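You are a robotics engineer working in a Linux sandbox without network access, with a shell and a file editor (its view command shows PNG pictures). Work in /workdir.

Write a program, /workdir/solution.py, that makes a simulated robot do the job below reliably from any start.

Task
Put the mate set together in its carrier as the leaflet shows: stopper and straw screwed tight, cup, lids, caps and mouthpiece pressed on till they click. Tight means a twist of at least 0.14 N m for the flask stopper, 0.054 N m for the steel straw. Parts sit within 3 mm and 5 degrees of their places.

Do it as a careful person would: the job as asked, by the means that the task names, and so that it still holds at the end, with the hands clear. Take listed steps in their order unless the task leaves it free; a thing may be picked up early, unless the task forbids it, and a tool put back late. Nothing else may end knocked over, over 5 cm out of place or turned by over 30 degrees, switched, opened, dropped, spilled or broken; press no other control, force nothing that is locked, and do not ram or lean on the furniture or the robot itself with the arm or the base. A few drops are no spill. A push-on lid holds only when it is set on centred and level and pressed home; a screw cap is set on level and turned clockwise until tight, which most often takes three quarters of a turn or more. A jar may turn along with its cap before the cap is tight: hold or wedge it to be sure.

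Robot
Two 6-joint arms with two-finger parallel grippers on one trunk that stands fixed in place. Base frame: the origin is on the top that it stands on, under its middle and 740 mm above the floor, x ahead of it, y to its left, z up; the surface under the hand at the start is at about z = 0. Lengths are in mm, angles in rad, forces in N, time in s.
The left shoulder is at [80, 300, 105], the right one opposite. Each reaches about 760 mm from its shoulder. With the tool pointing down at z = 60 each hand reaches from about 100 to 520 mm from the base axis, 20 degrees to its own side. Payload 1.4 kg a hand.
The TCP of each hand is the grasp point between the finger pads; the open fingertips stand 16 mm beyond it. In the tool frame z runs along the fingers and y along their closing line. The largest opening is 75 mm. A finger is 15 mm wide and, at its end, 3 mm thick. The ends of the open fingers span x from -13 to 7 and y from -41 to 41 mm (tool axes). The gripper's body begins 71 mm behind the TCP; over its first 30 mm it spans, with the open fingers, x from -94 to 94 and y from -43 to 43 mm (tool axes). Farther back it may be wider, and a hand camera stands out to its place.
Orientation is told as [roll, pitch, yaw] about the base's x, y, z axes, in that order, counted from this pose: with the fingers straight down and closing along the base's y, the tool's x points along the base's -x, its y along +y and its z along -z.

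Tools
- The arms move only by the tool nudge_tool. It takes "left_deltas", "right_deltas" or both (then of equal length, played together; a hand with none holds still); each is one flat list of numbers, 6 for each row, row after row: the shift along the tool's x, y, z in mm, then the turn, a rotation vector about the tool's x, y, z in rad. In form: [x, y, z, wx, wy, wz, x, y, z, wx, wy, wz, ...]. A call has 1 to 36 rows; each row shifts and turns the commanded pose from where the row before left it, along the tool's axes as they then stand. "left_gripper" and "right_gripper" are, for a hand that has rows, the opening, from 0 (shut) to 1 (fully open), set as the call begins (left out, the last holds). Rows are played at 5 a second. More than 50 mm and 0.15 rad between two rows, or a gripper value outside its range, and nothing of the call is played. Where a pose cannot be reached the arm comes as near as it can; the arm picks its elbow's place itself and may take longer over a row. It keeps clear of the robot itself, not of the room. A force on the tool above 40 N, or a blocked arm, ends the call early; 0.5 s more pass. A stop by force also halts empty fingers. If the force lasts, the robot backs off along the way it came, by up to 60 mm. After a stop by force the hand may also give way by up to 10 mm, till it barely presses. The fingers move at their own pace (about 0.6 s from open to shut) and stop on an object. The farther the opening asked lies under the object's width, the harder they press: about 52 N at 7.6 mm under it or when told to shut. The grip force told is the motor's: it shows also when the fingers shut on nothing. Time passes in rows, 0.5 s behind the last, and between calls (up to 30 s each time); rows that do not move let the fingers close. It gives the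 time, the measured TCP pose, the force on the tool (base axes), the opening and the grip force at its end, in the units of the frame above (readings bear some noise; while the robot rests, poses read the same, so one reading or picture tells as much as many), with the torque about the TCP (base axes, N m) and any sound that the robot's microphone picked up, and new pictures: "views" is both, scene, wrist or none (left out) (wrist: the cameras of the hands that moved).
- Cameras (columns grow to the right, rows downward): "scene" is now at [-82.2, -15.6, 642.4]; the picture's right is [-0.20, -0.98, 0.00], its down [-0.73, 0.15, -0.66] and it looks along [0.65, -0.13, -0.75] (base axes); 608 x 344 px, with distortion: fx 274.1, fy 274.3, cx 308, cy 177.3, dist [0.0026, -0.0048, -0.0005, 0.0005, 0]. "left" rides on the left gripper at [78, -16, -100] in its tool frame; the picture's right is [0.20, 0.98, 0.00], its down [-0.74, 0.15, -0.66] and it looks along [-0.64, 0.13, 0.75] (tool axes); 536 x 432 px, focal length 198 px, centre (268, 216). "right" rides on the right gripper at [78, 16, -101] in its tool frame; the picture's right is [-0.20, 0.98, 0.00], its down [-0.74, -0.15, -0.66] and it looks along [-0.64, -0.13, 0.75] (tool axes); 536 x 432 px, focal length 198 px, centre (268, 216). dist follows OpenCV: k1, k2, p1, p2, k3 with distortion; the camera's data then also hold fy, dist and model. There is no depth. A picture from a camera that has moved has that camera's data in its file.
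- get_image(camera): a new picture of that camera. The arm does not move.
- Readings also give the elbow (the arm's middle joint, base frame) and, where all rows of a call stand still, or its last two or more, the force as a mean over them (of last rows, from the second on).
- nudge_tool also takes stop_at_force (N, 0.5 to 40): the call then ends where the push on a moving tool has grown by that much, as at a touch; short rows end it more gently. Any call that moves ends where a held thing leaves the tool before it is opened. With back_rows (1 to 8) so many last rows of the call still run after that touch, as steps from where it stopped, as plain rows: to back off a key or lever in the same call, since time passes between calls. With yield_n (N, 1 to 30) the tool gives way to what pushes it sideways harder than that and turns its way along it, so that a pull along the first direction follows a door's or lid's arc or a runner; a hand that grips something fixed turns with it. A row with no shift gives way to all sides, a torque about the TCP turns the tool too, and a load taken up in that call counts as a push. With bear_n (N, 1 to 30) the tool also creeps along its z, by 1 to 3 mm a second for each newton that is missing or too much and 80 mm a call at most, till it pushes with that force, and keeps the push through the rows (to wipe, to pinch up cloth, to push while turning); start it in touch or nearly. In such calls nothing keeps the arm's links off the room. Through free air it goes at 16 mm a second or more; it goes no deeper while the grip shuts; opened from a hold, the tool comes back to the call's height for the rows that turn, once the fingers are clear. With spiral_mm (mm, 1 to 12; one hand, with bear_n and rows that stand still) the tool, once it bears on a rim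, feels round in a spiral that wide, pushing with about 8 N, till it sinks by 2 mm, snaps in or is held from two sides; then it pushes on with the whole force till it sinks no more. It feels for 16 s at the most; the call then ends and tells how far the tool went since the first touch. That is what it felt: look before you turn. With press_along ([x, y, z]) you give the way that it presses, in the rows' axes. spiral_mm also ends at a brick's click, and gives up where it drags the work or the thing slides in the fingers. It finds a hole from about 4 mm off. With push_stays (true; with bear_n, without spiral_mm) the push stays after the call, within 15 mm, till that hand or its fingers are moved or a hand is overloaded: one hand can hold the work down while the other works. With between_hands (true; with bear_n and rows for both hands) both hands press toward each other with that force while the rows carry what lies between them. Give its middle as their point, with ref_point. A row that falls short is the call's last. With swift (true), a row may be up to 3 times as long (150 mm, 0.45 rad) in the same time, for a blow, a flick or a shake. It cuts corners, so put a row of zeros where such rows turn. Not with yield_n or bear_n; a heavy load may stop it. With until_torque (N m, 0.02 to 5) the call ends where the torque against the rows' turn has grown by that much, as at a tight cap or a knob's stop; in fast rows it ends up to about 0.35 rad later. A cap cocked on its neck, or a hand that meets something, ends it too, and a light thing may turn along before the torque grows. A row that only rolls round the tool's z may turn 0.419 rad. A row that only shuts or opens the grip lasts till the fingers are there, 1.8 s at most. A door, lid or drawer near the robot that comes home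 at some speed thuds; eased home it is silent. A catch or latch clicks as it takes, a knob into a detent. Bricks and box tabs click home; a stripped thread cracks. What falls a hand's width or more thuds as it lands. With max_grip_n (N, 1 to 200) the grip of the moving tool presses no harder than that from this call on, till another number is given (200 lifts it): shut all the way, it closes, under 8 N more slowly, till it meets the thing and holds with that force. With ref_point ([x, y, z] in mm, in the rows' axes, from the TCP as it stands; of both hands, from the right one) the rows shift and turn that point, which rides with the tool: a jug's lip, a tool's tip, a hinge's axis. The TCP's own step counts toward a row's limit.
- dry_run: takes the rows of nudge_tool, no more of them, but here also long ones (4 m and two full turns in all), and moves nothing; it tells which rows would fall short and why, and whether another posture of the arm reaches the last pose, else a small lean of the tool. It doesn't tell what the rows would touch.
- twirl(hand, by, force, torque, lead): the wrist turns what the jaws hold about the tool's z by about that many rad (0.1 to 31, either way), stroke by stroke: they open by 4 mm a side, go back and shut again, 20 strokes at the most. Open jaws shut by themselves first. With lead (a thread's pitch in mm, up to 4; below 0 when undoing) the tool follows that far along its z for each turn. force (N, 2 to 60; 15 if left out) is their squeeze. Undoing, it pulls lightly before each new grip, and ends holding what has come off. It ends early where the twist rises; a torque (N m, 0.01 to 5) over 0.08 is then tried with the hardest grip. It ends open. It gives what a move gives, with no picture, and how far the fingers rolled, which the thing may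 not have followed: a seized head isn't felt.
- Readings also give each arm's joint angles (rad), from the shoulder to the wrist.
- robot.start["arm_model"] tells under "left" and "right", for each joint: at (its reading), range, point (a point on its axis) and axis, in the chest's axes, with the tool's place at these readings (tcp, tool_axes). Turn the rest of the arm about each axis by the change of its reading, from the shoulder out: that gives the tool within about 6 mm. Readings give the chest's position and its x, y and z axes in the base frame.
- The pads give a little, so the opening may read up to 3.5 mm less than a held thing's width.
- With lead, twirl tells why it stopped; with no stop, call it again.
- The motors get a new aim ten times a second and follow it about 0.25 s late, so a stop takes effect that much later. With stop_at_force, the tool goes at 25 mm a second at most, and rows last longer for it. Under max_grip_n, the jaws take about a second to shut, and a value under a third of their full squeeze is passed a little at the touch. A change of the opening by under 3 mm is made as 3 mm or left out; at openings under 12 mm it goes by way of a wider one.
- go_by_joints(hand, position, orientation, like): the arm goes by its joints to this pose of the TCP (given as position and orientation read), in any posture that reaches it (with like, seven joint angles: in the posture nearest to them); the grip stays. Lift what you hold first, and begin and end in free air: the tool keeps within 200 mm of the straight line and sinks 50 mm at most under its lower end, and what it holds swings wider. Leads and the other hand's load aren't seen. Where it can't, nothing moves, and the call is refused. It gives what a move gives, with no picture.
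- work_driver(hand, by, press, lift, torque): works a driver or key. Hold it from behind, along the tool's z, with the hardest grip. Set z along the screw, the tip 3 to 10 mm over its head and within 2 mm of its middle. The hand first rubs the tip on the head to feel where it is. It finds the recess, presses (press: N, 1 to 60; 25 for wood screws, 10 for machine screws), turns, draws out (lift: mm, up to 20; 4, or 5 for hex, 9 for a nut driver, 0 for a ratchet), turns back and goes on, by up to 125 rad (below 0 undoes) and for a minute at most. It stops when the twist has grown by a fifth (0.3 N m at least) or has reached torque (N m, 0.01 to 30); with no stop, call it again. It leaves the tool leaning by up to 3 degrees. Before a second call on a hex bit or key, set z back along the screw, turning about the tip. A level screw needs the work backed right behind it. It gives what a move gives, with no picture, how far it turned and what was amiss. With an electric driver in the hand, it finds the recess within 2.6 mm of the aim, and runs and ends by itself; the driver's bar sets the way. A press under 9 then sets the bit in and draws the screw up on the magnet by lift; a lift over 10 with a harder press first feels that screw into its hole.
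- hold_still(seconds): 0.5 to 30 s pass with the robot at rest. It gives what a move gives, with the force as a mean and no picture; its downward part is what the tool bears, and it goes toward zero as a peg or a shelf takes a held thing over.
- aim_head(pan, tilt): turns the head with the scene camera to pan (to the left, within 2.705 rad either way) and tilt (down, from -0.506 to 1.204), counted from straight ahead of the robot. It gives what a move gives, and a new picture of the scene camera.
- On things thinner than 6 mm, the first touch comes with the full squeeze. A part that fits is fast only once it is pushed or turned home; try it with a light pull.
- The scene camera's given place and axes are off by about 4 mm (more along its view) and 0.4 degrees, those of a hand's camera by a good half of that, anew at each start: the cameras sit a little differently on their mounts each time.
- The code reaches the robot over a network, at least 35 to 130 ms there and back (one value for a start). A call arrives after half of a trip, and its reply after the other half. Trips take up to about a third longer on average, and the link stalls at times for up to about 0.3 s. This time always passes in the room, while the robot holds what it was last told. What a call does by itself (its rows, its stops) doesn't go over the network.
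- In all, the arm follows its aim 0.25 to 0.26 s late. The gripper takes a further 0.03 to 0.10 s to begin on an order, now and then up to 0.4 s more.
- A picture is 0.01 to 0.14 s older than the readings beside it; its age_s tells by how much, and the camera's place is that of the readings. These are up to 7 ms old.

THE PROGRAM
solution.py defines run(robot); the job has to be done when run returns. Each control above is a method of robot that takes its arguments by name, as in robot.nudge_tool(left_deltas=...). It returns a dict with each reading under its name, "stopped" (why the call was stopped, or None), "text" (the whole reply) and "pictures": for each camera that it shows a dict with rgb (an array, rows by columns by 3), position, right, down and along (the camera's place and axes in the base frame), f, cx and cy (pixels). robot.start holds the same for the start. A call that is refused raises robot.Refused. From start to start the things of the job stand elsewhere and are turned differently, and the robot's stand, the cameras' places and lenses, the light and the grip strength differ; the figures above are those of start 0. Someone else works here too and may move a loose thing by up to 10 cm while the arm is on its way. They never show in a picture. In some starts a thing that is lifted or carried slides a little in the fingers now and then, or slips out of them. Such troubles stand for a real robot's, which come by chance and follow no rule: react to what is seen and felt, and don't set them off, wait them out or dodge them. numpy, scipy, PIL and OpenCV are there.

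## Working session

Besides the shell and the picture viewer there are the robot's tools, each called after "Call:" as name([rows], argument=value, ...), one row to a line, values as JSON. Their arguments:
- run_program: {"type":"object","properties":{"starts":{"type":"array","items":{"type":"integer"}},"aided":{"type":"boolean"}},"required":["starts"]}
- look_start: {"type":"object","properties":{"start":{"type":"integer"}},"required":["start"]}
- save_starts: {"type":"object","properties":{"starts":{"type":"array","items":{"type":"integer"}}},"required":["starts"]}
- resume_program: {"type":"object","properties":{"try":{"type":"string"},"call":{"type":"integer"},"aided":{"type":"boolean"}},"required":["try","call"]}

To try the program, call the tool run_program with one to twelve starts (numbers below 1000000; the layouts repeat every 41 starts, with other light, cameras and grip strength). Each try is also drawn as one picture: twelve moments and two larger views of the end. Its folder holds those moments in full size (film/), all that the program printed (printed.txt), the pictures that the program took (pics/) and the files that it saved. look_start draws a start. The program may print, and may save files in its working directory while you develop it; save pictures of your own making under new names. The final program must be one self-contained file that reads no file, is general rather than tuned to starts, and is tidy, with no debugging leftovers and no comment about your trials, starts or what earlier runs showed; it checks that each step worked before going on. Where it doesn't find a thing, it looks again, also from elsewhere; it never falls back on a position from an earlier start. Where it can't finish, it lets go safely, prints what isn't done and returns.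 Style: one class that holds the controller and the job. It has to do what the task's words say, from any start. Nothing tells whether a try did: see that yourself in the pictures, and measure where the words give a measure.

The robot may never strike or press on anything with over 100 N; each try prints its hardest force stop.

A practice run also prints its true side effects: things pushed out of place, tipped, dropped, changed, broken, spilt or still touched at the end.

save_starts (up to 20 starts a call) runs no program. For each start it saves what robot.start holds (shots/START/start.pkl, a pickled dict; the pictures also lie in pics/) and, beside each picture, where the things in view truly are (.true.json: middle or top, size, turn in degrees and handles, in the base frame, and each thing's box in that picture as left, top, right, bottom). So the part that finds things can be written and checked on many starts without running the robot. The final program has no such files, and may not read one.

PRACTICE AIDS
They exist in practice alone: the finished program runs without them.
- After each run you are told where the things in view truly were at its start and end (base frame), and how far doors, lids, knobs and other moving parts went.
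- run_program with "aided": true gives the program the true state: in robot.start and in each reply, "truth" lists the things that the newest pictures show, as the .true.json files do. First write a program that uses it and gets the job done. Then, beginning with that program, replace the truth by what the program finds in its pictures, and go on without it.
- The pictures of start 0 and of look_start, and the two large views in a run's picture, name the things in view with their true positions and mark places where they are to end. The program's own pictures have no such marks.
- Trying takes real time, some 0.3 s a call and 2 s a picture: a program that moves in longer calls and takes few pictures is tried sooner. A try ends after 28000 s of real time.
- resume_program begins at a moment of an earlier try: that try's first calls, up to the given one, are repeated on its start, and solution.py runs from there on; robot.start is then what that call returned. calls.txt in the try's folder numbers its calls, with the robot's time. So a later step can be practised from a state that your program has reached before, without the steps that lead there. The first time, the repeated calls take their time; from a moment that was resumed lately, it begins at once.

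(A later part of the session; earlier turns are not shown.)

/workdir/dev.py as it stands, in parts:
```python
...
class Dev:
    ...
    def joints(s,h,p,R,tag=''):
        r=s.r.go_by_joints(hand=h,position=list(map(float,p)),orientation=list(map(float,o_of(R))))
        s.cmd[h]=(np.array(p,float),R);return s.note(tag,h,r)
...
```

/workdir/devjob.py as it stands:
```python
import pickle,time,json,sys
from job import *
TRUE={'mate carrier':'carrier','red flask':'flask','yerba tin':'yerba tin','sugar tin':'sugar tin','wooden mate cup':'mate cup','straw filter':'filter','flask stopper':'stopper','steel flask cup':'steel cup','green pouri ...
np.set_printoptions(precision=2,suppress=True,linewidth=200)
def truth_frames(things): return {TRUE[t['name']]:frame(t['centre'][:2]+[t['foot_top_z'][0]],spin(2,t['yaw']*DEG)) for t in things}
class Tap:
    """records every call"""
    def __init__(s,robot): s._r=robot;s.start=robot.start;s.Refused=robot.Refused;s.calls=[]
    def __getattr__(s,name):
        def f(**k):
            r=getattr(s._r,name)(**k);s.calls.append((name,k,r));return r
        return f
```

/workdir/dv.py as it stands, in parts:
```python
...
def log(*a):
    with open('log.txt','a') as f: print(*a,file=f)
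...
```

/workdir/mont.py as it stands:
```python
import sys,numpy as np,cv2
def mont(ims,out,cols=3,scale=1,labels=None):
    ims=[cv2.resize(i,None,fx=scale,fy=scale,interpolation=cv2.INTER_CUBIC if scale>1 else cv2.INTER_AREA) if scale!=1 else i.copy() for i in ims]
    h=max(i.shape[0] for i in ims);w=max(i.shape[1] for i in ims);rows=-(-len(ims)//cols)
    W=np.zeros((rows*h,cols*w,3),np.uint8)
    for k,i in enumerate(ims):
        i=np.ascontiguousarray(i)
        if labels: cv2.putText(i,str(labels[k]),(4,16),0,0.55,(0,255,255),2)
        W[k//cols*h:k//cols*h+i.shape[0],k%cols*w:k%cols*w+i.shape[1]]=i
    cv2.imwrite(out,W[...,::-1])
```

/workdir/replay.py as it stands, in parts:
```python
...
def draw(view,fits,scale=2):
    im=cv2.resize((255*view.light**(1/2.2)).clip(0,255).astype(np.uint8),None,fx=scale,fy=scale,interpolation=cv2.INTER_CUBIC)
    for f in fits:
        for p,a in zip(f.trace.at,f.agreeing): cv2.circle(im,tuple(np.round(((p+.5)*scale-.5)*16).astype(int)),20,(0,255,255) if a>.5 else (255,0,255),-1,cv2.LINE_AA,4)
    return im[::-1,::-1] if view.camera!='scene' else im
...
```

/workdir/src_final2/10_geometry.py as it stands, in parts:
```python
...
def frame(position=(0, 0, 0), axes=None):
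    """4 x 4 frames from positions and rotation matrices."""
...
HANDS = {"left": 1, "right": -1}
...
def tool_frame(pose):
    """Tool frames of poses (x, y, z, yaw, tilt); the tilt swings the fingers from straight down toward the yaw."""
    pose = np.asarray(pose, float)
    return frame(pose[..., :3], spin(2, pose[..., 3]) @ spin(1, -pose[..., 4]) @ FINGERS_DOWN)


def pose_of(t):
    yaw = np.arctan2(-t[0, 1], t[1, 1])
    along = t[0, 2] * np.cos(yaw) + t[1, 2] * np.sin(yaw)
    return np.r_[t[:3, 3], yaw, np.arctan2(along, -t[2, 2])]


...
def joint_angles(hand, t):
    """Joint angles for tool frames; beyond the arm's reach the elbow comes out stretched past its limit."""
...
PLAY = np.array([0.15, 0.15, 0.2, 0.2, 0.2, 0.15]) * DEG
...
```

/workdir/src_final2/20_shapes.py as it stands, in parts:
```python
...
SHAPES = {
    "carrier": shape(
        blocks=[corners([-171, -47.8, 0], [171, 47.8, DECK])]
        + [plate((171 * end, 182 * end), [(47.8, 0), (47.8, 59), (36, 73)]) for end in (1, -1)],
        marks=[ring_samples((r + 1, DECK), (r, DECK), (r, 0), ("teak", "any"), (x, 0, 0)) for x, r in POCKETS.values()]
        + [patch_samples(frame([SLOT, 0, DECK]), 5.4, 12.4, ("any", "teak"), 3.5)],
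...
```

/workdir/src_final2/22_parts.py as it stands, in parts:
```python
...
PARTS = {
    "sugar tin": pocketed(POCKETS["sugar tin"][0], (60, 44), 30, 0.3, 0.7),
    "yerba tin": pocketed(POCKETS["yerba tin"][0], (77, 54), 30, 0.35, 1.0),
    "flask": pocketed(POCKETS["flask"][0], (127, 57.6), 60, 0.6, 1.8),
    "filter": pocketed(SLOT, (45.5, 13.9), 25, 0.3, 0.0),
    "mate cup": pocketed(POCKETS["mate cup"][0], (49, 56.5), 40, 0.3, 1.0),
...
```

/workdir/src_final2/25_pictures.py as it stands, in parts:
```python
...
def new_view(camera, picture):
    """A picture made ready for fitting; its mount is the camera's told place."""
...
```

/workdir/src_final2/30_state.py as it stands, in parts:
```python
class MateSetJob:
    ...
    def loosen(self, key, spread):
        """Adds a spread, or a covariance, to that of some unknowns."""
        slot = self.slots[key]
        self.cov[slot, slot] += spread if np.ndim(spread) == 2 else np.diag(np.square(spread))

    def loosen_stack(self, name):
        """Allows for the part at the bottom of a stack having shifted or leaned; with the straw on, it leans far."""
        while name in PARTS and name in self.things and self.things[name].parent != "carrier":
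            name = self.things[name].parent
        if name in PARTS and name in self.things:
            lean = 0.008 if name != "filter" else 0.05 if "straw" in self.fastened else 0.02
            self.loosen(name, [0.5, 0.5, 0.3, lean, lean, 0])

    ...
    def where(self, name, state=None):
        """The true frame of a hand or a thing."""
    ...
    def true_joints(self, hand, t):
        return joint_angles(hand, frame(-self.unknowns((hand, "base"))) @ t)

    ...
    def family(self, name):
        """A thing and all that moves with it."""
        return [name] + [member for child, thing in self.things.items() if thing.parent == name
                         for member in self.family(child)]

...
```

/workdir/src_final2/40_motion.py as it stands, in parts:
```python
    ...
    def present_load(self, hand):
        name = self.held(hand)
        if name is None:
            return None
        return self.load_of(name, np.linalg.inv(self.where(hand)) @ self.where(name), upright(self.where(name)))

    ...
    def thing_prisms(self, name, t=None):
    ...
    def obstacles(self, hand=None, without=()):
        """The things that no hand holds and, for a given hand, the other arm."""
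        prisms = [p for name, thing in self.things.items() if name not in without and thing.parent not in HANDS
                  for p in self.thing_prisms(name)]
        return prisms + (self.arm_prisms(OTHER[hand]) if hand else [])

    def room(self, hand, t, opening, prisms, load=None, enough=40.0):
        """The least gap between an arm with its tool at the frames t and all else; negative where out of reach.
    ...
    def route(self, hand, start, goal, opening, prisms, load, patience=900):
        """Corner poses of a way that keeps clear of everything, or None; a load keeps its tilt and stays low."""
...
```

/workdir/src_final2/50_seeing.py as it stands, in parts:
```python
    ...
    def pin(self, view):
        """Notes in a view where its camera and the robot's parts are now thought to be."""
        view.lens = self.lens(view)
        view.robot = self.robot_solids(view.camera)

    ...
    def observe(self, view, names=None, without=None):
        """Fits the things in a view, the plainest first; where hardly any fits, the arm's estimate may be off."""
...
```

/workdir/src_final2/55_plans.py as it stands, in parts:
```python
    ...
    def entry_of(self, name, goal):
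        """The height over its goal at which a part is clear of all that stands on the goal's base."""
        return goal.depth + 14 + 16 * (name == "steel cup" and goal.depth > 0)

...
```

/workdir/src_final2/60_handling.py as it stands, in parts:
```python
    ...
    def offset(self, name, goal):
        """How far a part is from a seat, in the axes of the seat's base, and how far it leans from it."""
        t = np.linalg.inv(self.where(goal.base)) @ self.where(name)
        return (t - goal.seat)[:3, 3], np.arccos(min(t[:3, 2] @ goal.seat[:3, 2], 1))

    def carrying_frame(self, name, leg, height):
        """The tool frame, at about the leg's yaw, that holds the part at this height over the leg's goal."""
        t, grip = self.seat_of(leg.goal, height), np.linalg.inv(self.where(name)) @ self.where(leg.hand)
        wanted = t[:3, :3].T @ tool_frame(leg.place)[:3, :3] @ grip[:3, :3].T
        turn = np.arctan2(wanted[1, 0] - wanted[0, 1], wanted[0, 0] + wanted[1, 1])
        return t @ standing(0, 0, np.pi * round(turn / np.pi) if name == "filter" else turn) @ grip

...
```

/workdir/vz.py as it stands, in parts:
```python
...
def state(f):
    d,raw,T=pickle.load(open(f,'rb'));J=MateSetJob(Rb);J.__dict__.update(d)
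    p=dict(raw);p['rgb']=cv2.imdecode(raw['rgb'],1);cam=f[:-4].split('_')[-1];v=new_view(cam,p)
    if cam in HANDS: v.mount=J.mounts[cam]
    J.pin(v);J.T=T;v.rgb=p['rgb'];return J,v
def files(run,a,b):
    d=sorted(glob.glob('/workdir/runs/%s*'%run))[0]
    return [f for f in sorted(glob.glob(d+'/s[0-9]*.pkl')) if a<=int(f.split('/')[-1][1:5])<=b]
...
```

```bash
cd /workdir && cat vz.py | head -60; cat /tmp/g1.py; cat lg.sh; cat exp_full.py
```

```text
"""vz.py RUN a b name [cols] [half]: crops round a thing, with the state's outline before the fit, and the truth"""
import sys,glob
from dv import *
from mont import mont
class Rb: start=pickle.load(open('/workdir/shots/0/start.pkl','rb'));Refused=Exception
def state(f):
    d,raw,T=pickle.load(open(f,'rb'));J=MateSetJob(Rb);J.__dict__.update(d)
    p=dict(raw);p['rgb']=cv2.imdecode(raw['rgb'],1);cam=f[:-4].split('_')[-1];v=new_view(cam,p)
    if cam in HANDS: v.mount=J.mounts[cam]
    J.pin(v);J.T=T;v.rgb=p['rgb'];return J,v
def files(run,a,b):
    d=sorted(glob.glob('/workdir/runs/%s*'%run))[0]
    return [f for f in sorted(glob.glob(d+'/s[0-9]*.pkl')) if a<=int(f.split('/')[-1][1:5])<=b]
def ck(run,n):
    J=MateSetJob(Rb);d,_,J.T=pickle.load(open(sorted(glob.glob('/workdir/runs/%s*/ck_%d.pkl'%(run,n)))[0],'rb'));J.__dict__.update(d);J.robot=Rb;return J
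if __name__=='__main__':
    name=sys.argv[4];cols=int(sys.argv[5]) if len(sys.argv)>5 else 5;h=int(sys.argv[6]) if len(sys.argv)>6 else 50;ims=[];L=[]
    for f in files(sys.argv[1],int(sys.argv[2]),int(sys.argv[3])):
        J,v=state(f)
        if name not in J.things: continue
        c=to_local(v.lens,to_world(J.where(name),[[0,0,SHAPES[name].height/2]]))
        if not in_picture(v,c)[0]: continue
        c=pixels(v,c)[0];k=150/h;M=np.array([[k,0,150-k*c[0]],[0,k,150-k*c[1]]]);im=cv2.warpAffine(v.rgb,M,(300,300),flags=cv2.INTER_CUBIC)
        F=J.fit(v,name)
        if F:
            for p,a in zip(F.trace.at,F.agreeing): cv2.circle(im,tuple((M@[*p,1]).round().astype(int).tolist()),1,(0,255,0) if a>.5 else (255,0,0),-1)
        if v.camera in HANDS: im=im[::-1,::-1].copy()
        ims.append(im);L.append(f.split('/')[-1][2:-4]+(' %.2f'%F.support if F else '')+(' t%d'%J.T[name]['tilt'] if name in J.T else ''))
    mont(ims,'v/a.png',cols,1,L)
import sys,json; sys.path.insert(0,'/workdir')
from vz import *
n=[int(l.split()[0]) for l in open('/workdir/runs/049_start433/log.txt') if 'ASSEMBLE steel cup' in l][0]
f0=[f for f in files('049_start433',n,n+3) if 'scene' in f][0]
d,raw,T=pickle.load(open(f0,'rb'));print(n,f0,[k for k in raw])
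def pic(k):
    p=dict(raw);j=json.load(open('/workdir/runs/048_start433/pics/%s.json'%k))
    p.update({a:j[a] for a in ('position','right','down','along')});p['rgb']=cv2.imread('/workdir/runs/048_start433/pics/%s.png'%k)[:,:,::-1].copy();return p
ims=[];L=[]
K=sorted((f.split('/')[-1][:-4] for f in glob.glob('/workdir/runs/048_start433/pics/*scene.png')),key=lambda k:int(k.split('_')[0]))
for k in [k for k in K if 440<int(k.split('_')[0])<1060][:12]:
    J,v=state(f0);p=pic(k);v=new_view('scene',p);J.pin(v)
    im=p['rgb'].copy();c=pixels(v,to_local(v.lens,to_world(J.where('flask'),[[0,-0,90]])))[0];s=2.5;M=np.array([[s,0,110-s*c[0]],[0,s,130-s*c[1]]]);im=cv2.warpAffine(im,M,(300,260),flags=cv2.INTER_CUBIC)
    for name in('flask','carrier'):
        tr=J.visible_trace(v,name,np.linalg.inv(v.lens)@J.where(name))
        if tr:
            for q in tr.at: cv2.circle(im,tuple((M@[*q,1]).round().astype(int).tolist()),1,(0,255,0),-1)
    ims.append(im);L.append(k)
mont(ims,'v/a.png',4,1,L)
#!/bin/bash
# lg.sh RUN [from] [to]
grep -v -e settle -e "{'stops so far': [0-9]*}" /workdir/runs/$1/log.txt | awk -v a=${2:-0} -v b=${3:-99999} '{n=($1=="CK")?last:$1+0; if($1!="CK" && n>0) last=n; if(last>=a && last<=b) print}' | sed 's/^ *//' | cut -c1-${W:-170}
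import sys,os
os.environ['OMP_NUM_THREADS']='1'
sys.path.insert(0,'/workdir')
from dv import *
def run(robot): go(robot)
```

```bash
cd /workdir && cat dv.py | head -120; ./lg.sh 049_start433 695 712 | head -40
```

```text
"""dev harness: logging, checkpoints, truth comparison"""
import os,resource,traceback,builtins
from devjob import *
from replay import draw
def log(*a):
    with open('log.txt','a') as f: print(*a,file=f)
class Tap:
    def __init__(s,robot): s._r=robot;s.start=robot.start;s.Refused=robot.Refused;s.n=0;s.truth={};s.note(robot.start);s.wait=0
    def note(s,r):
        for t in r.get('truth',[]):
            if t['name'] in TRUE: s.truth[TRUE[t['name']]]=t
    def __getattr__(s,name):
        def f(**k):
            t0=time.time();r=getattr(s._r,name)(**k);s.wait+=time.time()-t0;s.n+=1;s.note(r);s.last=r
            with open('replies.txt','a') as f: print(s.n,name,{a:(b if not a.endswith('deltas') else len(b)//6) for a,b in k.items()},'|',' ; '.join('%s %s'%(a,b) for a,b in r.items() if a not in('text','pictures','truth') and not a.startswith(('chest','head','left joints','right joints'))),file=f)
            if 'out of reach' in r['text']: log('   ',s.n,'out of reach:',re.search('.{0,80}out of reach.{0,160}',r['text']).group(0))
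            x={a:b for a,b in r.items() if not a.startswith(('left_','right_','chest','head','left joints','right joints')) and a not in('t','text','pictures','truth','stops so far') and b}
            if x: log('   ',s.n,'!!',r['stopped'] or x)
            return r
        return f
SKIP=('tour','look_around','search','obstacles','survey','snap','robot','views','reading','t0','F','rng')
class Dev(MateSetJob):
    shots=0;quiet=False;push=0
    def __init__(s,robot):
        super().__init__(Tap(robot));s.t0=time.time()
    def save(s,tag):
        pickle.dump(({k:v for k,v in s.__dict__.items() if k not in SKIP},s.robot.n,s.robot.truth),open('ck_%d.pkl'%s.robot.n,'wb'));log('CK',tag,'call',s.robot.n,'%.0fs wait %.0f cpu %.0f t %.0f rss %d'%(time.time()-s.t0,s.robot.wait,time.process_time(),s.reading['t'],resource.getrusage(0).ru_maxrss/1000))
    def load(s,path):
        d,s.robot.n,T=pickle.load(open(path,'rb'));s.__dict__.update(d);s.robot.truth={**T,**s.robot.truth};s.take_reading(s.robot.start)
    def view_from(s,camera,picture):
        v=super().view_from(camera,picture);v.raw={k:(cv2.imencode('.png',x)[1] if k=='rgb' else x) for k,x in picture.items()};return v
    def orient(s,name,views):
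        y=heading(s.where(name))/DEG;r=super().orient(name,views);log('   ',s.robot.n,'orient %d views %.0f -> %.0f'%(len(views),y,heading(s.where(name))/DEG),s.yaws(name))
    def lower(s,name,leg):
        super().lower(name,leg);s.tell(name,'lowered '+s.force(leg.hand))
    def observe(s,view,names=None,without=None):
        if names and names[0] in PARTS and s.things[names[0]].parent in HANDS: return super().observe(view,names)
        pickle.dump(({k:v for k,v in s.__dict__.items() if k not in SKIP},view.raw,s.robot.truth),open('s%04d_%s.pkl'%(s.robot.n,view.camera),'wb'))
        F=super().observe(view,names,without);s.shots+=1;s.F=F
        im=np.ascontiguousarray(draw(view,[f for f in F.values()],1));cv2.imwrite('o%04d_%s.jpg'%(s.robot.n,view.camera),im[...,::-1],[1,90])
        with open('fits.txt','a') as f: print(s.robot.n,view.camera,' '.join('%s:%d/%.2f/%.1f'%(n,f.count,f.support,f.surprise)+'!'*int(not f.good) for n,f in F.items()),file=f)
        return F
    def settle(s,h,t,point=(0,0,0),within=0.6,tries=4):
        n=s.robot.n;m=super().settle(h,t,point,within,tries)
        log('   ',s.robot.n,'settle',s.robot.n-n,'calls miss %.2f'%m,'lag',(s.lag[h]*1e3).round(0))
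        return m
    def yaws(s,*names): return ' '.join('%s yaw %.0f z %.0f tilt %s xy %s'%(n,t['yaw'],t['foot_top_z'][0],t['tilt'],t['centre'][:2]) for n in names if n in s.robot.truth for t in [s.robot.truth[n]])
    def true_off(s,name):
        T=s.robot.truth;b=PARTS[name].base
        if name in T and b in T:
            tb=frame(T[b]['centre'][:2]+[T[b]['foot_top_z'][0]],spin(2,T[b]['yaw']*DEG))@PARTS[name].seat
            return 'true %s dz %.1f tilt %s'%((np.array(T[name]['centre'][:2])-tb[:2,3]).round(0),T[name]['foot_top_z'][0]-tb[2,3],T[name]['tilt'])
        return ''
    def tell(s,name,tag=''):
        p,l=s.offset(name,PARTS[name])
        log('   ',s.robot.n,name,tag,'off',p.round(1),'lean %.1f'%(l/DEG),s.true_off(name))
    def force(s,h): r=s.reading;return 'F%s T%s op %.1f g %.0f'%(np.array(r[h+'_ft_force']).round(0),np.array(r[h+'_wrist_torque']),r[h+'_opening'],r[h+'_gripper_force'])
    def errors(s):
        T=s.robot.truth
        return ' '.join('%s:%.0f'%(n,np.linalg.norm(to_world(s.where(n),[0,0,SHAPES[n].height/2*(n in PARTS)])[:2]-T[n]['centre'][:2])) if n in s.things else n+':NONE' for n in T if n not in s.things or np.linalg.norm(to_world(s.where(n),[0,0,SHAPES[n].height/2*(n in PARTS)])[:2]-T[n]['centre'][:2])>6)
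    def search(s,name,views):
        log(s.robot.n,'SEARCH',name,s.yaws(name));super().search(name,views);log('   ',s.robot.n,'found',name,s.errors())
    def candidates(s,name,views,around=None,count=3):
        c=super().candidates(name,views,around,count);T=s.robot.truth.get(name)
        with open('cands.txt','a') as f: print(s.robot.n,name,len(views),around is not None,' '.join('%.2f/%.0f'%(x,np.linalg.norm(t[:2,3]-T['centre'][:2]) if T else -1) for x,t in c),file=f)
        return c
    def identify(s,name,views,around):
        s.ev=[];super().identify(name,views,around);log('   ',s.robot.n,'identify',name,len(views),'views',sorted(s.ev,reverse=True)[:3],'lost' if s.lost(name) else '',s.yaws(name))
    def evidence(s,name,views,t):
        e=super().evidence(name,views,t);s.ev.append((round(e),round(np.arccos(t[2,2].clip(-1,1))/DEG),round(bearing_of(t[:3,2])/DEG)));return e
    def survey(s):
        super().survey();log('survey',s.errors());s.save('survey')
    def assemble(s,name):
        log(s.robot.n,'ASSEMBLE',name)
        try: super().assemble(name)
        except Exception as e:
            log(s.robot.n,'SETBACK',name,':',e,'|',s.errors(),'| missed',s.missed);raise
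        s.tell(name,'DONE');s.save(name)
    def plan(s,name):
        t0=time.process_time();leg=super().plan(name)
        if not leg: log('   ',s.robot.n,'plan NONE');return None
        log('   ',s.robot.n,'plan',leg.hand,'merit %.1f'%leg.merit,leg.pick,leg.place,leg.goal.base,'%.1fs'%(time.process_time()-t0));return leg
    def pick(s,name,leg):
        super().pick(name,leg);log('   ',s.robot.n,'picked',s.force(leg.hand),s.yaws(name),'pinch',to_local(s.where(name),to_world(s.where(leg.hand),PINCH*UP)).round(1))
    def line_up(s,name,leg,cameras):
        super().line_up(name,leg,cameras);s.tell(name,'lined up %d cams'%len(cameras))
    def deliver(s,name,leg):
        r=super().deliver(name,leg);s.tell(name,'delivered');return r
    def stand(s,name,t):
        if name in s.things: log('   ',s.robot.n,'relocated',name,'by %.0f'%np.linalg.norm((s.where(name)-t)[:2,3]),s.yaws(name),t[:2,3])
        super().stand(name,t)
    def stroke(s,hand,axis,start,turn,push,**o):
        r=super().stroke(hand,axis,start,turn,push,**o)
        if not s.quiet: log('   ',s.robot.n,'stroke %.1f push %.0f'%(turn,push),s.force(hand),'z %.1f'%s.where(hand)[2,3],'lean %.1f/%s'%(np.arccos(s.where('straw')[2,2].clip(-1,1))/DEG,s.robot.truth.get('straw',{}).get('tilt')))
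        return r
    def slip_spread(s,name,slide,swing):
        return super().slip_spread(name,slide,swing)
    def check_load(s,name,cameras):
        g=np.linalg.inv(s.where(cameras[0]))@s.where(name)
        try: ok=super().check_load(name,cameras)
        except RuntimeError: log('   ',s.robot.n,'LOST',name,s.yaws(name));raise
        d=np.linalg.inv(s.where(cameras[0])@g)@s.where(name);T=s.robot.truth.get(name);t=s.where(name)
        c=to_world(t,[0,0,SHAPES[name].height/2]);e=np.r_[c[:2]-T['centre'][:2],c[2]-np.mean(T['foot_top_z'])]
        lean=np.arccos(np.clip(t[2,2],-1,1))/DEG
        if np.linalg.norm(d[:3,3])>3 or np.linalg.norm(rotation_vector(d[:3,:3]))>.04 or abs(T['tilt']-lean)>2.5: log('   ',s.robot.n,'SLIP?',name,0,'moved',d[:3,3].round(1),'turn %.1f'%(np.linalg.norm(rotation_vector(d[:3,:3]))/DEG),'err',e.round(1),'lean %.1f true %s'%(lean,T['tilt']))
        if not ok: log('   ',s.robot.n,'unshown',name)
        return ok
    def travel(s,hand,goal,opening=None):
        super().travel(hand,goal,opening)
        with open('sag.txt','a') as f: print(hand,(s.held(hand) or '-').replace(' ','_'),*s.joints[hand].round(4),*(joint_angles(hand,s.aim[hand])-s.joints[hand]).round(4),*(s.where(hand)[:3,3]-goal[:3]).round(1),file=f)
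    def press(s,name,leg,cameras=None):
        try: super().press(name,leg,cameras)
        finally: log('   ',s.robot.n,'PRESSED' if name in s.fastened else 'UNPRESSED',name,'push %.0f'%s.push)
    def move(s,hand,t,push=0.0,**o):
        if push: s.push=push
        return super().move(hand,t,push,**o)
    def stage(s,name):
        n=s.robot.n;super().stage(name)
        if s.robot.n>n: log(s.robot.n,'STAGED',name);s.save('stage')
    def straighten(s):
701 picked F[-0. -0. -1.] T[-0.01 -0.05  0.01] op 56.9 g 36 steel cup yaw 69 z 25 tilt 1 xy [351.0, -113.0] pinch [-0.8  1.  31. ]
```

```bash
cd /workdir && python - <<'E'
import glob,numpy as np,collections
R=collections.defaultdict(list)
for f in sorted(glob.glob('runs/04[2459]*/sag.txt')+glob.glob('runs/03[568]*/sag.txt')):
    for l in open(f):
        w=l.split();R[w[1]].append([float(x) for x in w[-3:]])
for k,v in R.items():
    v=np.array(v);print('%-11s n %4d  dz pct(0,1,5,50,95)'%(k,len(v)),np.percentile(v[:,2],[0,1,5,50,95]).round(1),' dxy(50,95,100)',np.percentile(np.linalg.norm(v[:,:2],axis=1),[50,95,100]).round(1))
E
grep -n "stopper" src/20_shapes.py | head; grep -n "def prism_gaps" -A22 src/10_geometry.py
```

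```text
-           n 3609  dz pct(0,1,5,50,95) [-19.1  -6.8  -3.9   0.3   5.1]  dxy(50,95,100) [ 2.3  6.9 26.8]
sugar_tin   n   53  dz pct(0,1,5,50,95) [-4.  -3.5 -2.9  0.1  3.2]  dxy(50,95,100) [1.7 3.6 4. ]
yerba_tin   n   47  dz pct(0,1,5,50,95) [-4.2 -4.1 -3.7 -0.6  1.9]  dxy(50,95,100) [1.8 4.2 5.1]
flask       n   57  dz pct(0,1,5,50,95) [-11.6  -9.7  -7.9  -2.4   1.8]  dxy(50,95,100) [2.3 5.8 7.7]
filter      n   56  dz pct(0,1,5,50,95) [-4.3 -4.2 -3.   0.   2.8]  dxy(50,95,100) [2.7 4.8 7.4]
mate_cup    n   48  dz pct(0,1,5,50,95) [-5.7 -5.2 -3.8 -0.2  2.7]  dxy(50,95,100) [2.4 5.  7.3]
straw       n   49  dz pct(0,1,5,50,95) [-9.  -7.5 -5.4 -2.5  1.3]  dxy(50,95,100) [3.  5.  7.2]
stopper     n   50  dz pct(0,1,5,50,95) [-6.  -5.7 -5.2 -0.7  3.1]  dxy(50,95,100) [2.3 5.5 6.5]
yellow_lid  n   50  dz pct(0,1,5,50,95) [-4.9 -4.1 -2.4 -0.6  3. ]  dxy(50,95,100) [2.  5.5 6.8]
green_lid   n   55  dz pct(0,1,5,50,95) [-7.3 -6.9 -5.4 -1.3  1.9]  dxy(50,95,100) [2.2 5.8 9.5]
steel_cup   n   51  dz pct(0,1,5,50,95) [-6.6 -6.2 -5.6 -1.1  2. ]  dxy(50,95,100) [ 2.3  6.8 10.2]
mouthpiece  n   51  dz pct(0,1,5,50,95) [-8.6 -6.4 -3.6 -1.1  2.9]  dxy(50,95,100) [ 2.7  6.2 11. ]
yellow_cap  n   49  dz pct(0,1,5,50,95) [-5.8 -5.4 -4.1 -0.2  5.3]  dxy(50,95,100) [2.2 4.9 5.9]
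green_cap   n   48  dz pct(0,1,5,50,95) [-4.5 -4.5 -3.9 -0.8  4.4]  dxy(50,95,100) [2.5 5.7 6.9]
165:    "stopper": shape(
192:         ("sugar tin", "yellow lid", "yellow cap"), ("stopper",), ("steel cup",), ("filter",), ("mouthpiece",))
227:def prism_gaps(centres, radii, girths, prisms, enough):
228-    """Gaps, up to enough, between balls and the nearest prism; a girth sweeps a ball round a level circle."""
229-    points = centres.reshape(-1, 3)
230-    radii, girths = (np.broadcast_to(v, centres.shape[:-1]).ravel() for v in (radii, girths))
231-    gaps = np.full(len(points), enough, float)
232-    prisms = np.reshape(prisms, (-1, 9))
233-    reach = radii + girths + enough
234-    low, high = points.T - reach, points.T + reach
235-    span = np.hypot(prisms[:, 4], prisms[:, 5]) + prisms[:, 6]
236-    first, last = np.c_[prisms[:, :2] - span[:, None], prisms[:, 7]], np.c_[prisms[:, :2] + span[:, None], prisms[:, 8]]
237-    for k in np.flatnonzero((first < high.max(1)).all(1) & (last > low.min(1)).all(1)):
238-        near = np.flatnonzero((low[2] < last[k, 2]) & (low[1] < last[k, 1]) & (high[1] > first[k, 1])
239-                              & (low[0] < last[k, 0]) & (high[0] > first[k, 0]))
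240-        if len(near):
241-            x, y, cos, sin, length, width, rounding, foot, top = prisms[k]
242-            dx, dy, z = (points[near] - [x, y, 0]).T
243-            along, across = np.abs(dx * cos + dy * sin) - length, np.abs(dy * cos - dx * sin) - width
244-            level = np.hypot(np.maximum(along, 0), np.maximum(across, 0)) + np.minimum(np.maximum(along, across), 0)
245-            level, height = level - rounding - girths[near], np.maximum(z - top, foot - z)
246-            gap = np.hypot(np.maximum(level, 0), np.maximum(height, 0)) + np.minimum(np.maximum(level, height), 0)
247-            gaps[near] = np.minimum(gaps[near], gap - radii[near])
248-    return gaps.reshape(centres.shape[:-1])
249-
```

```bash
cd /workdir && sed -n 160,172p src/20_shapes.py; cat > /tmp/r1.py <<'E'
import sys; sys.path.insert(0,'/workdir')
from vz import *
np.set_printoptions(precision=2,suppress=True,linewidth=160)
J,v=state(files('049_start433',701,701)[0])
name='steel cup';hand=J.things[name].parent;print(hand,J.where(name)[:3,3],J.where('flask')[:3,3],SHAPES['stopper'].height,J.thing_prisms('stopper'))
import re
print([l for l in open('/workdir/runs/049_start433/log.txt') if ' plan ' in l and 'flask' in l][-1])
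E
python /tmp/r1.py; ./lg.sh 049_start433 685 730 | head -20; sed -n '701,704p' runs/049_start433/replies.txt | cut -c1-330
```

```text
         (28.2, 60, "olive"), (26.2, 75.4, "steel"), (26.5, 85.4, "steel"), (24.5, 87.4, "steel"),
         (21.3, 87.4, "mirror"), (21.3, 30, "any"), (0, 30)],
        probe=("olive", (0, 0, 40), (26, 26), 27)),
    "green lid": lid("green", 26.9, 14.6, 9.45),
    "yellow lid": lid("yellow", 22, 12.1, 6.95),
    "stopper": shape(
        [(0, 0, "black"), (15.3, 0, "black"), (15.3, 13, "black"), (18.7, 13, "black"), (18.7, 26.5, "black"),
         (17.5, 30, "black"), (7.9, 30, "red"), (7.9, 30.6, "red"), (0, 30.6)],
        probe=("red", (0, 0, 30), (8, 8), 0)),
    "green cap": cap("green", 13.35, 9.7),
    "yellow cap": cap("yellow", 11, 7.2),
    "steel cup": shape(
        socket(23, 45, "black")
left [ 350.36 -108.35   26.62] [ 202.83 -185.73   13.97] 30.6 [[np.float64(203.4848764455859), np.float64(-185.19404921118542), np.float64(0.9644865684049845), np.float64(-0.26413189766928397), 0.0, 0.0, np.float64(18.700000000000003), -1000.0, np.float64(216.28642862051314)]]
    685 plan left merit 7.5 [ 348.12 -107.33   41.54   -0.96    0.8 ] [ 201.49 -177.63  212.63   -1.28    0.8 ] flask 0.2s

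685 plan left merit 7.5 [ 348.12 -107.33   41.54   -0.96    0.8 ] [ 201.49 -177.63  212.63   -1.28    0.8 ] flask 0.2s
701 picked F[-0. -0. -1.] T[-0.01 -0.05  0.01] op 56.9 g 36 steel cup yaw 69 z 25 tilt 1 xy [351.0, -113.0] pinch [-0.8  1.  31. ]
716 steel cup lined up 1 cams off [ 0.2 -0.  30.8] lean 0.1 true [ 1. -1.] dz 30.0 tilt 0
719 steel cup lowered F[1. 1. 1.] T[ 0.01  0.04 -0.01] op 56.9 g 36 off [-0.4  0.4 28.3] lean 0.3 true [ 1. -1.] dz 28.0 tilt 1
701 nudge_tool {'views': 'wrist', 'left_deltas': 1} | stopped None ; t 1628.2 ; left_position [351.0, -99.6, 61.5] ; left_orientation [0.002, -0.738, -0.985] ; left_ft_force [-0.3, -0.4, -1.4] ; left_mean force [-0.11, 0.31, -1.63] ; left_wrist_torque [-0.01, -0.05, 0.01] ; left_opening 56.9 ; left_gripper_force 36.3 ; left_join
702 nudge_tool {'left_deltas': 22} | stopped None ; t 1633.8 ; left_position [204.4, -166.2, 262.8] ; left_orientation [0.006, -0.777, -1.335] ; left_ft_force [-1.1, 1.4, -1.4] ; left_wrist_torque [-0.01, -0.01, 0.04] ; left_opening 56.9 ; left_gripper_force 35.3 ; left_joint angles [1.258, 0.426, 0.0, 0.89, 1.049, 1.52, -0.056]
703 go_by_joints {'hand': 'left', 'like': [1.258, 0.426, 0.0, 0.89, 1.049, 1.52, -0.056], 'position': [204.4, -166.2, 262.8], 'orientation': [0.006, -0.777, -1.335]} | stopped None ; t 1634.6 ; left_position [204.7, -165.6, 262.0] ; left_orientation [0.005, -0.773, -1.335] ; left_ft_force [0.2, 1.0, -0.5] ; left_wrist_torque [0.
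704 nudge_tool {'left_deltas': 2} | stopped None ; t 1635.6 ; left_position [207.8, -170.1, 261.9] ; left_orientation [0.0, -0.761, -1.325] ; left_ft_force [-0.3, 2.0, -3.5] ; left_wrist_torque [0.0, -0.03, 0.0] ; left_opening 56.9 ; left_gripper_force 35.9 ; left_joint angles [1.255, 0.478, 0.0, 0.805, 1.1, 1.522, -0.051] ; lef
```

```bash
cd /workdir && cat > /tmp/r1.py <<'E'
import sys; sys.path.insert(0,'/workdir')
from vz import *
np.set_printoptions(precision=2,suppress=True,linewidth=160)
for seed in range(4):
    J,v=state(files('049_start433',701,701)[0]);J.rng=np.random.default_rng(seed)
    name='steel cup';hand=J.things[name].parent
    leg=SimpleNamespace(hand=hand,place=np.array([201.49,-177.63,212.63,-1.28,0.8]),goal=PARTS[name])
    goal=pose_of(J.carrying_frame(name,leg,J.entry_of(name,leg.goal)))
    prisms,load=J.obstacles(hand),J.present_load(hand)
    way=J.route(hand,pose_of(J.where(hand)),goal,57,prisms,load)
    print(way)
    P=np.concatenate([np.linspace(a,b,8)[1:] for a,b in zip(way[:-1],way[1:])])
    print(J.room(hand,tool_frame(P),57,prisms,load).round(0))
print(J.true_joints(hand,tool_frame(P))[::3])
E
python /tmp/r1.py; sed -n '702,704p' runs/049_start433/replies.txt | cut -c1-700 | sed 's/right_.*//' ; grep steel runs/049_start433/sag.txt
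```

```text
[[ 345.6  -101.64   65.65   -0.95    0.77]
 [ 345.65 -118.24  251.92   -0.92    0.77]
 [ 290.83 -137.55  242.48   -1.25    0.79]
 [ 228.94 -151.52  279.24   -1.53    0.8 ]
 [ 201.25 -176.28  267.47   -1.28    0.8 ]]
[40. 40. 40. 40. 40. 40. 40. 40. 40. 40. 40. 40. 40. 40. 33. 27. 23. 16. 14. 18. 23. 21. 20. 18. 16. 15. 13. 11.]
[[ 345.6  -101.64   65.65   -0.95    0.77]
 [ 326.95  -87.6   257.93   -0.92    0.77]
 [ 276.66 -144.85  250.     -1.11    0.79]
 [ 218.24 -170.99  277.49   -1.41    0.8 ]
 [ 201.25 -176.28  267.47   -1.28    0.8 ]]
[40. 40. 40. 40. 40. 40. 40. 40. 40. 40. 40. 40. 38. 29. 23. 17. 10. 10. 14. 17. 21. 20. 19. 17. 16. 14. 13. 11.]
[[ 345.6  -101.64   65.65   -0.95    0.77]
 [ 392.57   -0.28  153.5    -0.07    0.77]
 [ 276.26 -152.91  268.5    -1.01    0.79]
 [ 227.6  -180.64  272.09   -1.19    0.8 ]
 [ 201.25 -176.28  267.47   -1.28    0.8 ]]
[38. 40. 40. 40. 40. 40. 40. 40. 40. 40. 40. 40. 40. 36. 29. 23. 18. 15. 15. 15. 16. 15. 15. 14. 13. 13. 12. 11.]
[[ 345.6  -101.64   65.65   -0.95    0.77]
 [ 316.79  -71.92  252.49   -0.83    0.77]
 [ 274.97 -156.74  273.54   -1.09    0.79]
 [ 166.24 -150.98  306.07   -1.1     0.8 ]
 [ 201.25 -176.28  267.47   -1.28    0.8 ]]
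[40. 40. 40. 40. 40. 40. 40. 40. 40. 40. 40. 40. 40. 36. 28. 27. 31. 36. 40. 40. 34. 38. 39. 33. 28. 22. 17. 11.]
[[-0.93  0.36  1.68  0.33 -0.   -0.  ]
 [-0.95  0.27  1.48  0.62 -0.05 -0.05]
 [-0.97  0.28  1.14  0.96 -0.1  -0.1 ]
 [-1.04  0.38  0.96  1.02 -0.07 -0.07]
 [-1.09  0.54  0.68  1.14 -0.03 -0.03]
 [-1.18  0.54  0.62  1.19 -0.06 -0.06]
 [-1.28  0.48  0.65  1.22 -0.14 -0.13]
 [-1.34  0.46  0.67  1.23 -0.16 -0.16]
 [-1.3   0.46  0.76  1.13 -0.07 -0.07]
 [-1.25  0.48  0.8   1.06  0.02  0.02]]
702 nudge_tool {'left_deltas': 22} | stopped None ; t 1633.8 ; left_position [204.4, -166.2, 262.8] ; left_orientation [0.006, -0.777, -1.335] ; left_ft_force [-1.1, 1.4, -1.4] ; left_wrist_torque [-0.01, -0.01, 0.04] ; left_opening 56.9 ; left_gripper_force 35.3 ; left_joint angles [1.258, 0.426, 0.0, 0.89, 1.049, 1.52, -0.056] ; left_elbow [99.9, 177.1, 344.9] ; 
703 go_by_joints {'hand': 'left', 'like': [1.258, 0.426, 0.0, 0.89, 1.049, 1.52, -0.056], 'position': [204.4, -166.2, 262.8], 'orientation': [0.006, -0.777, -1.335]} | stopped None ; t 1634.6 ; left_position [204.7, -165.6, 262.0] ; left_orientation [0.005, -0.773, -1.335] ; left_ft_force [0.2, 1.0, -0.5] ; left_wrist_torque [0.01, 0.0, -0.03] ; left_opening 56.9 ; left_gripper_force 35.7 ; left_joint angles [1.257, 0.426, 0.0, 0.892, 1.051, 1.522, -0.056] ; left_elbow [99.9, 177.1, 344.9] ; 
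704 nudge_tool {'left_deltas': 2} | stopped None ; t 1635.6 ; left_position [207.8, -170.1, 261.9] ; left_orientation [0.0, -0.761, -1.325] ; left_ft_force [-0.3, 2.0, -3.5] ; left_wrist_torque [0.0, -0.03, 0.0] ; left_opening 56.9 ; left_gripper_force 35.9 ; left_joint angles [1.255, 0.478, 0.0, 0.805, 1.1, 1.522, -0.051] ; left_elbow [103.9, 165.8, 339.0] ; 
left steel_cup -1.2542 0.4758 0.8091 1.0969 0.0488 0.0513 -0.0011 0.0066 -0.0129 0.0025 -0.0044 -0.0074 0.1 1.7 -1.2
```

```bash
cd /workdir && cat > /tmp/r2.py <<'E'
import sys,json; sys.path.insert(0,'/workdir')
from vz import *
np.set_printoptions(precision=2,suppress=True,linewidth=160)
for f in files('049_start433',690,720):
    J,v=state(f);d,raw,T=pickle.load(open(f,'rb'))
    if 'left' in f:
        c=frame(raw['position'],np.c_[raw['right'],raw['down'],raw['along']])@np.linalg.inv(J.mounts['left'])
        print(f[-14:],pose_of(c),'bel',J.where('left')[:3,3],'cup',J.where('steel cup')[:3,3],T['steel cup']['centre'][:2],T['steel cup']['foot_top_z'])
M=J.mounts['left']
for k in sorted(glob.glob('runs/048_start433/pics/*left.json'),key=lambda k:int(k.split('/')[-1].split('_')[0])):
    n=int(k.split('/')[-1].split('_')[0])
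    if 730<n<790:
        raw=json.load(open(k));c=frame(raw['position'],np.c_[raw['right'],raw['down'],raw['along']])@np.linalg.inv(M)
        print(n,pose_of(c),joint_angles('left',c))
E
python /tmp/r2.py
```

```text
s0691_left.pkl [ 352.91 -106.09   67.99   -1.      0.76] bel [ 347.63 -107.58   72.69] cup [ 352.67 -113.77   -0.12] [352.0, -117.0] [0.0, 53.0]
s0694_left.pkl [ 353.74 -106.42   41.99   -0.99    0.77] bel [ 347.74 -108.47   46.81] cup [ 352.67 -113.77   -0.12] [352.0, -117.0] [0.0, 53.0]
s0698_left.pkl [ 353.18 -104.02   34.59   -0.99    0.76] bel [ 346.97 -105.93   39.39] cup [ 352.66 -113.77   -0.11] [352.0, -117.0] [0.0, 53.0]
s0701_left.pkl [351.46 -99.82  61.11  -0.99   0.74] bel [ 345.6  -101.64   65.65] cup [ 350.36 -108.35   26.62] [351.0, -113.0] [25.0, 80.0]
s0705_left.pkl [ 208.21 -170.42  261.73   -1.33    0.76] bel [ 201.3  -174.58  266.19] cup [ 203.67 -183.35  227.44] [200.0, -188.0] [226.0, 279.0]
s0710_left.pkl [ 211.04 -170.83  255.99   -1.32    0.77] bel [ 202.8  -175.23  260.37] cup [ 205.25 -184.41  221.74] [205.0, -188.0] [220.0, 274.0]
s0713_left.pkl [ 209.8  -171.46  236.75   -1.31    0.76] bel [ 202.33 -175.66  240.39] cup [ 204.73 -184.48  201.76] [204.0, -188.0] [200.0, 254.0]
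s0716_left.pkl [ 209.3  -171.65  237.42   -1.32    0.77] bel [ 202.17 -175.81  240.59] cup [ 204.65 -184.83  201.94] [203.0, -189.0] [201.0, 255.0]
s0720_left.pkl [ 208.56 -171.    234.55   -1.32    0.77] bel [ 201.39 -175.13  237.85] cup [ 204.06 -184.25  199.23] [203.0, -188.0] [199.0, 253.0]
731 [ 347.12 -108.27   74.52   -1.02    0.76] [-0.95  0.4   1.68  0.3   0.04  0.05]
734 [ 353.43 -106.86   68.63   -1.      0.77] [-0.93  0.41  1.7   0.26  0.04  0.04]
737 [ 353.54 -105.52   42.16   -0.99    0.77] [-0.93  0.44  1.77  0.17  0.04  0.04]
739 [ 354.1  -106.11   36.5    -0.99    0.76] [-0.93  0.46  1.77  0.15  0.04  0.04]
742 [ 351.36 -102.34   63.64   -0.99    0.74] [-0.93  0.41  1.71  0.28  0.04  0.04]
744 [ 219.92 -171.11  255.07   -1.29    0.76] [-1.25  0.48  0.83  1.07 -0.01  0.06]
749 [ 207.14 -174.84  257.28   -1.32    0.77] [-1.26  0.46  0.86  1.05  0.05  0.04]
754 [ 208.19 -176.06  242.45   -1.32    0.79] [-1.26  0.42  1.    0.94  0.05  0.04]
759 [ 207.58 -175.51  241.72   -1.32    0.78] [-1.26  0.42  0.99  0.95  0.05  0.04]
764 [ 207.06 -175.28  240.98   -1.32    0.78] [-1.26  0.41  1.01  0.93  0.06  0.04]
770 [ 208.08 -175.28  240.75   -1.32    0.78] [-1.26  0.42  1.    0.95  0.05  0.04]
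773 [ 208.19 -173.95  239.     -1.32    0.77] [-1.26  0.41  1.01  0.94  0.04  0.04]
775 [ 204.91 -174.41  242.54   -1.32    0.71] [-1.26  0.52  0.81  1.11  0.05  0.04]
781 [ 206.51 -164.67  244.07   -1.32    0.71] [-1.26  0.46  0.88  1.08  0.04  0.05]
786 [ 209.02 -173.29  241.16   -1.32    0.78] [-1.26  0.41  1.01  0.94  0.04  0.04]
```

```bash
cd /workdir; sed -n 120,175p dv.py; cat devjob.py | head -20; cat build.py; grep -n "JOINT_LOW\|^GONE\|GONE,\|^SEEN\|FOUND\|^LANDMARKS" src/1*.py src/2*.py | head
```

```text
    def straighten(s):
        log('   ',s.robot.n,'STRAIGHT?',s.yaws('straw'));super().straighten();log('   ',s.robot.n,'straight',(s.where('mouthpiece')-s.place_of('mouthpiece'))[:2,3].round(1),s.yaws('straw'))
    def attempt(s,action,*a):
        r=super().attempt(action,*a)
        if not r and not isinstance(s.reason,RuntimeError): log('BUG',''.join(traceback.format_exception(s.reason))[-900:])
        if not r and action.__name__ not in('assemble','plan'): log(s.robot.n,'FAILED',action.__name__,s.reason)
        return r
    def swing(s,*a,**k):
        s.quiet=True
        try: return super().swing(*a,**k)
        finally: s.quiet=False
    def recover(s):
        super().recover();s.save('recover')
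def go(robot,ck=None,f=None):
    J=Dev(robot)
    if ck: J.load(ck);J.survey=lambda:None
    try: (f or Dev.run)(J)
    except Exception: log(traceback.format_exc());print(traceback.format_exc()[-250:])
    log('END',J.errors(),'| left',J.left,'|',' '.join('%s t%s'%(n,t['tilt']) for n,t in J.robot.truth.items() if t['tilt']>1));J.save('end')
def from_view(robot,path):
    J=Dev(robot);d,raw,T=pickle.load(open(path,'rb'));J.__dict__.update(d);J.robot.n=int(path.split('/')[-1][1:5]);J.robot.truth={**T,**J.robot.truth};J.take_reading(J.robot.start);return J
import pickle,time,json,sys
from job import *
TRUE={'mate carrier':'carrier','red flask':'flask','yerba tin':'yerba tin','sugar tin':'sugar tin','wooden mate cup':'mate cup','straw filter':'filter','flask stopper':'stopper','steel flask cup':'steel cup','green pouring lid':'green lid','green spout cap':'green cap','yellow pouring lid':'yellow lid','yellow spout cap':'yellow cap','steel straw':'straw','blue mouthpiece':'mouthpiece','straw holder':'holder','leaflet':'leaflet'}
np.set_printoptions(precision=2,suppress=True,linewidth=200)
def truth_frames(things): return {TRUE[t['name']]:frame(t['centre'][:2]+[t['foot_top_z'][0]],spin(2,t['yaw']*DEG)) for t in things}
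class Tap:
    """records every call"""
    def __init__(s,robot): s._r=robot;s.start=robot.start;s.Refused=robot.Refused;s.calls=[]
    def __getattr__(s,name):
        def f(**k):
            r=getattr(s._r,name)(**k);s.calls.append((name,k,r));return r
        return f
import glob
s=''.join(open(f).read() for f in sorted(glob.glob('/workdir/src/*.py')))
open('/workdir/job.py','w').write(s)
src/10_geometry.py:104:JOINT_LOW = np.array([-2.0, -1.536, 0.35, -1.536, -1.536, -2.059])
src/20_shapes.py:193:LANDMARKS = [name for group in ALIKE[:-3] for name in group]
src/20_shapes.py:194:SURE, FOUND, SEEN, GONE = 0.72, 0.6, 0.3, 0.22
```

```bash
cd /workdir && cat > /tmp/s1.py <<'E'
import sys,pickle,glob,collections; sys.path.insert(0,'/workdir')
from dv import *
C=collections.Counter();N=0
for d in sorted(glob.glob('runs/04[2459]*')):
    fs=sorted(glob.glob(d+'/s[0-9]*.pkl'));N+=1;seen=collections.defaultdict(list)
    for f in fs:
        s=pickle.load(open(f,'rb'))[0]
        for m in s['missed']:
            p=s['things'][m].parent
            if m in PARTS and m not in s['left'] or m=='carrier': seen[m].append(int(f.split('/')[-1][1:5]))
    if seen: print(d[5:],{k:(len(v),v[0],v[-1]) for k,v in seen.items()})
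print(N)
E
python /tmp/s1.py 2>&1 | cut -c1-230 | tail -45
```

```text
042_start294 {'stopper': (3, 578, 579)}
042_start296 {'sugar tin': (1, 589, 589), 'yerba tin': (2, 810, 829)}
044_start301 {'stopper': (2, 620, 620)}
044_start309 {'yerba tin': (6, 747, 763)}
045_start322 {'yerba tin': (1, 867, 867)}
39
```

```bash
cd /workdir && cp -r src src_ctx18 && cat > /tmp/r3.py <<'E'
import sys,json; sys.path.insert(0,'/workdir')
from vz import *
from replay import draw
np.set_printoptions(precision=2,suppress=True,linewidth=160)
def load(k,J,raw0):
    j=json.load(open('runs/048_start433/pics/%s.json'%k));cam=k.split('_')[1]
    p=dict(raw0);p.update({a:j[a] for a in ('position','right','down','along')});p['rgb']=cv2.imread('runs/048_start433/pics/%s.png'%k)[:,:,::-1].copy()
    v=new_view(cam,p)
    if cam in HANDS:
        c=v.mount@np.linalg.inv(J.mounts[cam]);q=joint_angles(cam,c);v.mount=J.mounts[cam]
        kept=np.exp(-np.abs(q-J.joints[cam]).max()/0.25);sl=J.slots[cam,'play'];J.mean[sl]*=kept;J.cov[sl,:]*=kept;J.cov[:,sl]*=kept;J.loosen((cam,'play'),PLAY*np.sqrt(1-kept**2));J.joints[cam]=q
    J.pin(v);v.rgb=p['rgb'];return v
if __name__=='__main__':
  f=files('049_start433',701,701)[0];raw0=pickle.load(open(f,'rb'))[1];ims=[]
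  for seed in range(3):
    J,_=state(f);J.rng=np.random.default_rng(seed)
    for k in('742_left','744_left'):
        v=load(k,J,raw0);J.loosen_stack('flask');F=J.observe(v,without='steel cup');print(k,' '.join('%s:%d/%.2f/%.1f'%(n,f.count,f.support,f.surprise)+'!'*int(not f.good) for n,f in F.items()),J.missed)
    if not seed: ims.append(draw(v,list(F.values()),1))
    J.loosen('flask',[2,2,1,.12,.12,0]);F=J.observe(v,J.family('flask'));print('   wide',' '.join('%s:%d/%.2f/%.1f'%(n,f.count,f.support,f.surprise)+'!'*int(not f.good) for n,f in F.items()),J.missed,J.offset('flask',PARTS['flask']))
    ims.append(draw(v,list(F.values()),1))
  mont(ims[:3],'/tmp/m.png',3)
E
python /tmp/r3.py; ls runs/048_start433/pics | grep png | awk -F_ '$1>742 && $1<800' | tr '\n' ' '
```

```text
742_left leaflet:42/0.76/1.3 carrier:112/0.34/1.4! flask:9/0.87/0.5 yerba tin:38/0.63/1.8 green cap:18/0.88/2.1 green lid:18/0.41/0.9! mate cup:26/0.93/0.6 sugar tin:25/0.85/0.8 holder:20/0.84/0.7 yellow lid:12/0.68/0.8 straw:78/0.68/1.1 yellow cap:27/0.58/0.5 set()
744_left leaflet:79/0.79/1.9 carrier:39/0.28/0.7! flask:91/0.16/0.5! yerba tin:23/0.07/0.2! stopper:14/0.34/1.0! green lid:12/0.05/0.1! mate cup:55/0.35/1.1! holder:104/0.83/0.5 yellow lid:25/0.10/0.1! straw:102/0.45/2.5! mouthpiece:37/0.72/0.1 yellow cap:14/0.20/0.1! {'yellow lid', 'flask'}
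   wide flask:88/0.50/1.6! stopper:12/0.46/1.4! {'yellow lid', 'flask'} (array([ 1.19, -1.31, -0.28]), np.float64(0.005557360042635573))
742_left leaflet:42/0.76/1.3 carrier:112/0.35/1.4! flask:9/0.98/0.5 yerba tin:38/0.66/1.8 green cap:18/0.89/2.1 green lid:18/0.41/0.9! mate cup:26/0.93/0.6 sugar tin:25/0.85/0.8 holder:20/0.83/0.7 yellow lid:12/0.67/0.8 straw:78/0.68/1.1 yellow cap:27/0.58/0.5 set()
744_left leaflet:79/0.79/1.9 carrier:39/0.28/0.7! flask:91/0.17/0.5! yerba tin:23/0.07/0.2! stopper:14/0.38/1.1! green lid:12/0.04/0.1! mate cup:55/0.37/1.0! holder:104/0.83/0.5 yellow lid:25/0.10/0.1! straw:103/0.42/2.0! mouthpiece:37/0.71/0.1 yellow cap:14/0.20/0.1! {'yellow lid', 'flask'}
   wide flask:88/0.52/1.6! stopper:12/0.45/1.4! {'yellow lid', 'flask'} (array([ 1.19, -1.32, -0.28]), np.float64(0.005643787555684355))
742_left leaflet:42/0.76/1.3 carrier:112/0.34/1.5! flask:9/0.98/0.5 yerba tin:38/0.66/1.8 green cap:18/0.89/2.1 green lid:18/0.41/0.9! mate cup:26/0.93/0.6 sugar tin:25/0.85/0.8 holder:20/0.84/0.7 yellow lid:12/0.68/0.8 straw:78/0.68/1.0 yellow cap:27/0.58/0.5 set()
744_left leaflet:79/0.79/1.9 carrier:39/0.28/0.8! flask:91/0.17/0.6! yerba tin:22/0.03/0.5! stopper:14/0.38/1.1! green lid:12/0.05/0.1! mate cup:55/0.37/1.0! holder:104/0.83/0.5 yellow lid:25/0.10/0.1! straw:102/0.47/2.6! mouthpiece:37/0.71/0.1 yellow cap:14/0.20/0.1! {'yellow lid', 'flask'}
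   wide flask:88/0.51/1.6! stopper:12/0.46/1.4! {'yellow lid', 'flask'} (array([ 1.19, -1.31, -0.28]), np.float64(0.005587877624782901))
744_left.png 749_left.png 754_left.png 759_left.png 764_left.png 770_left.png 773_left.png 775_left.png 776_scene.png 781_left.png 786_left.png 791_left.png 796_left.png 
```

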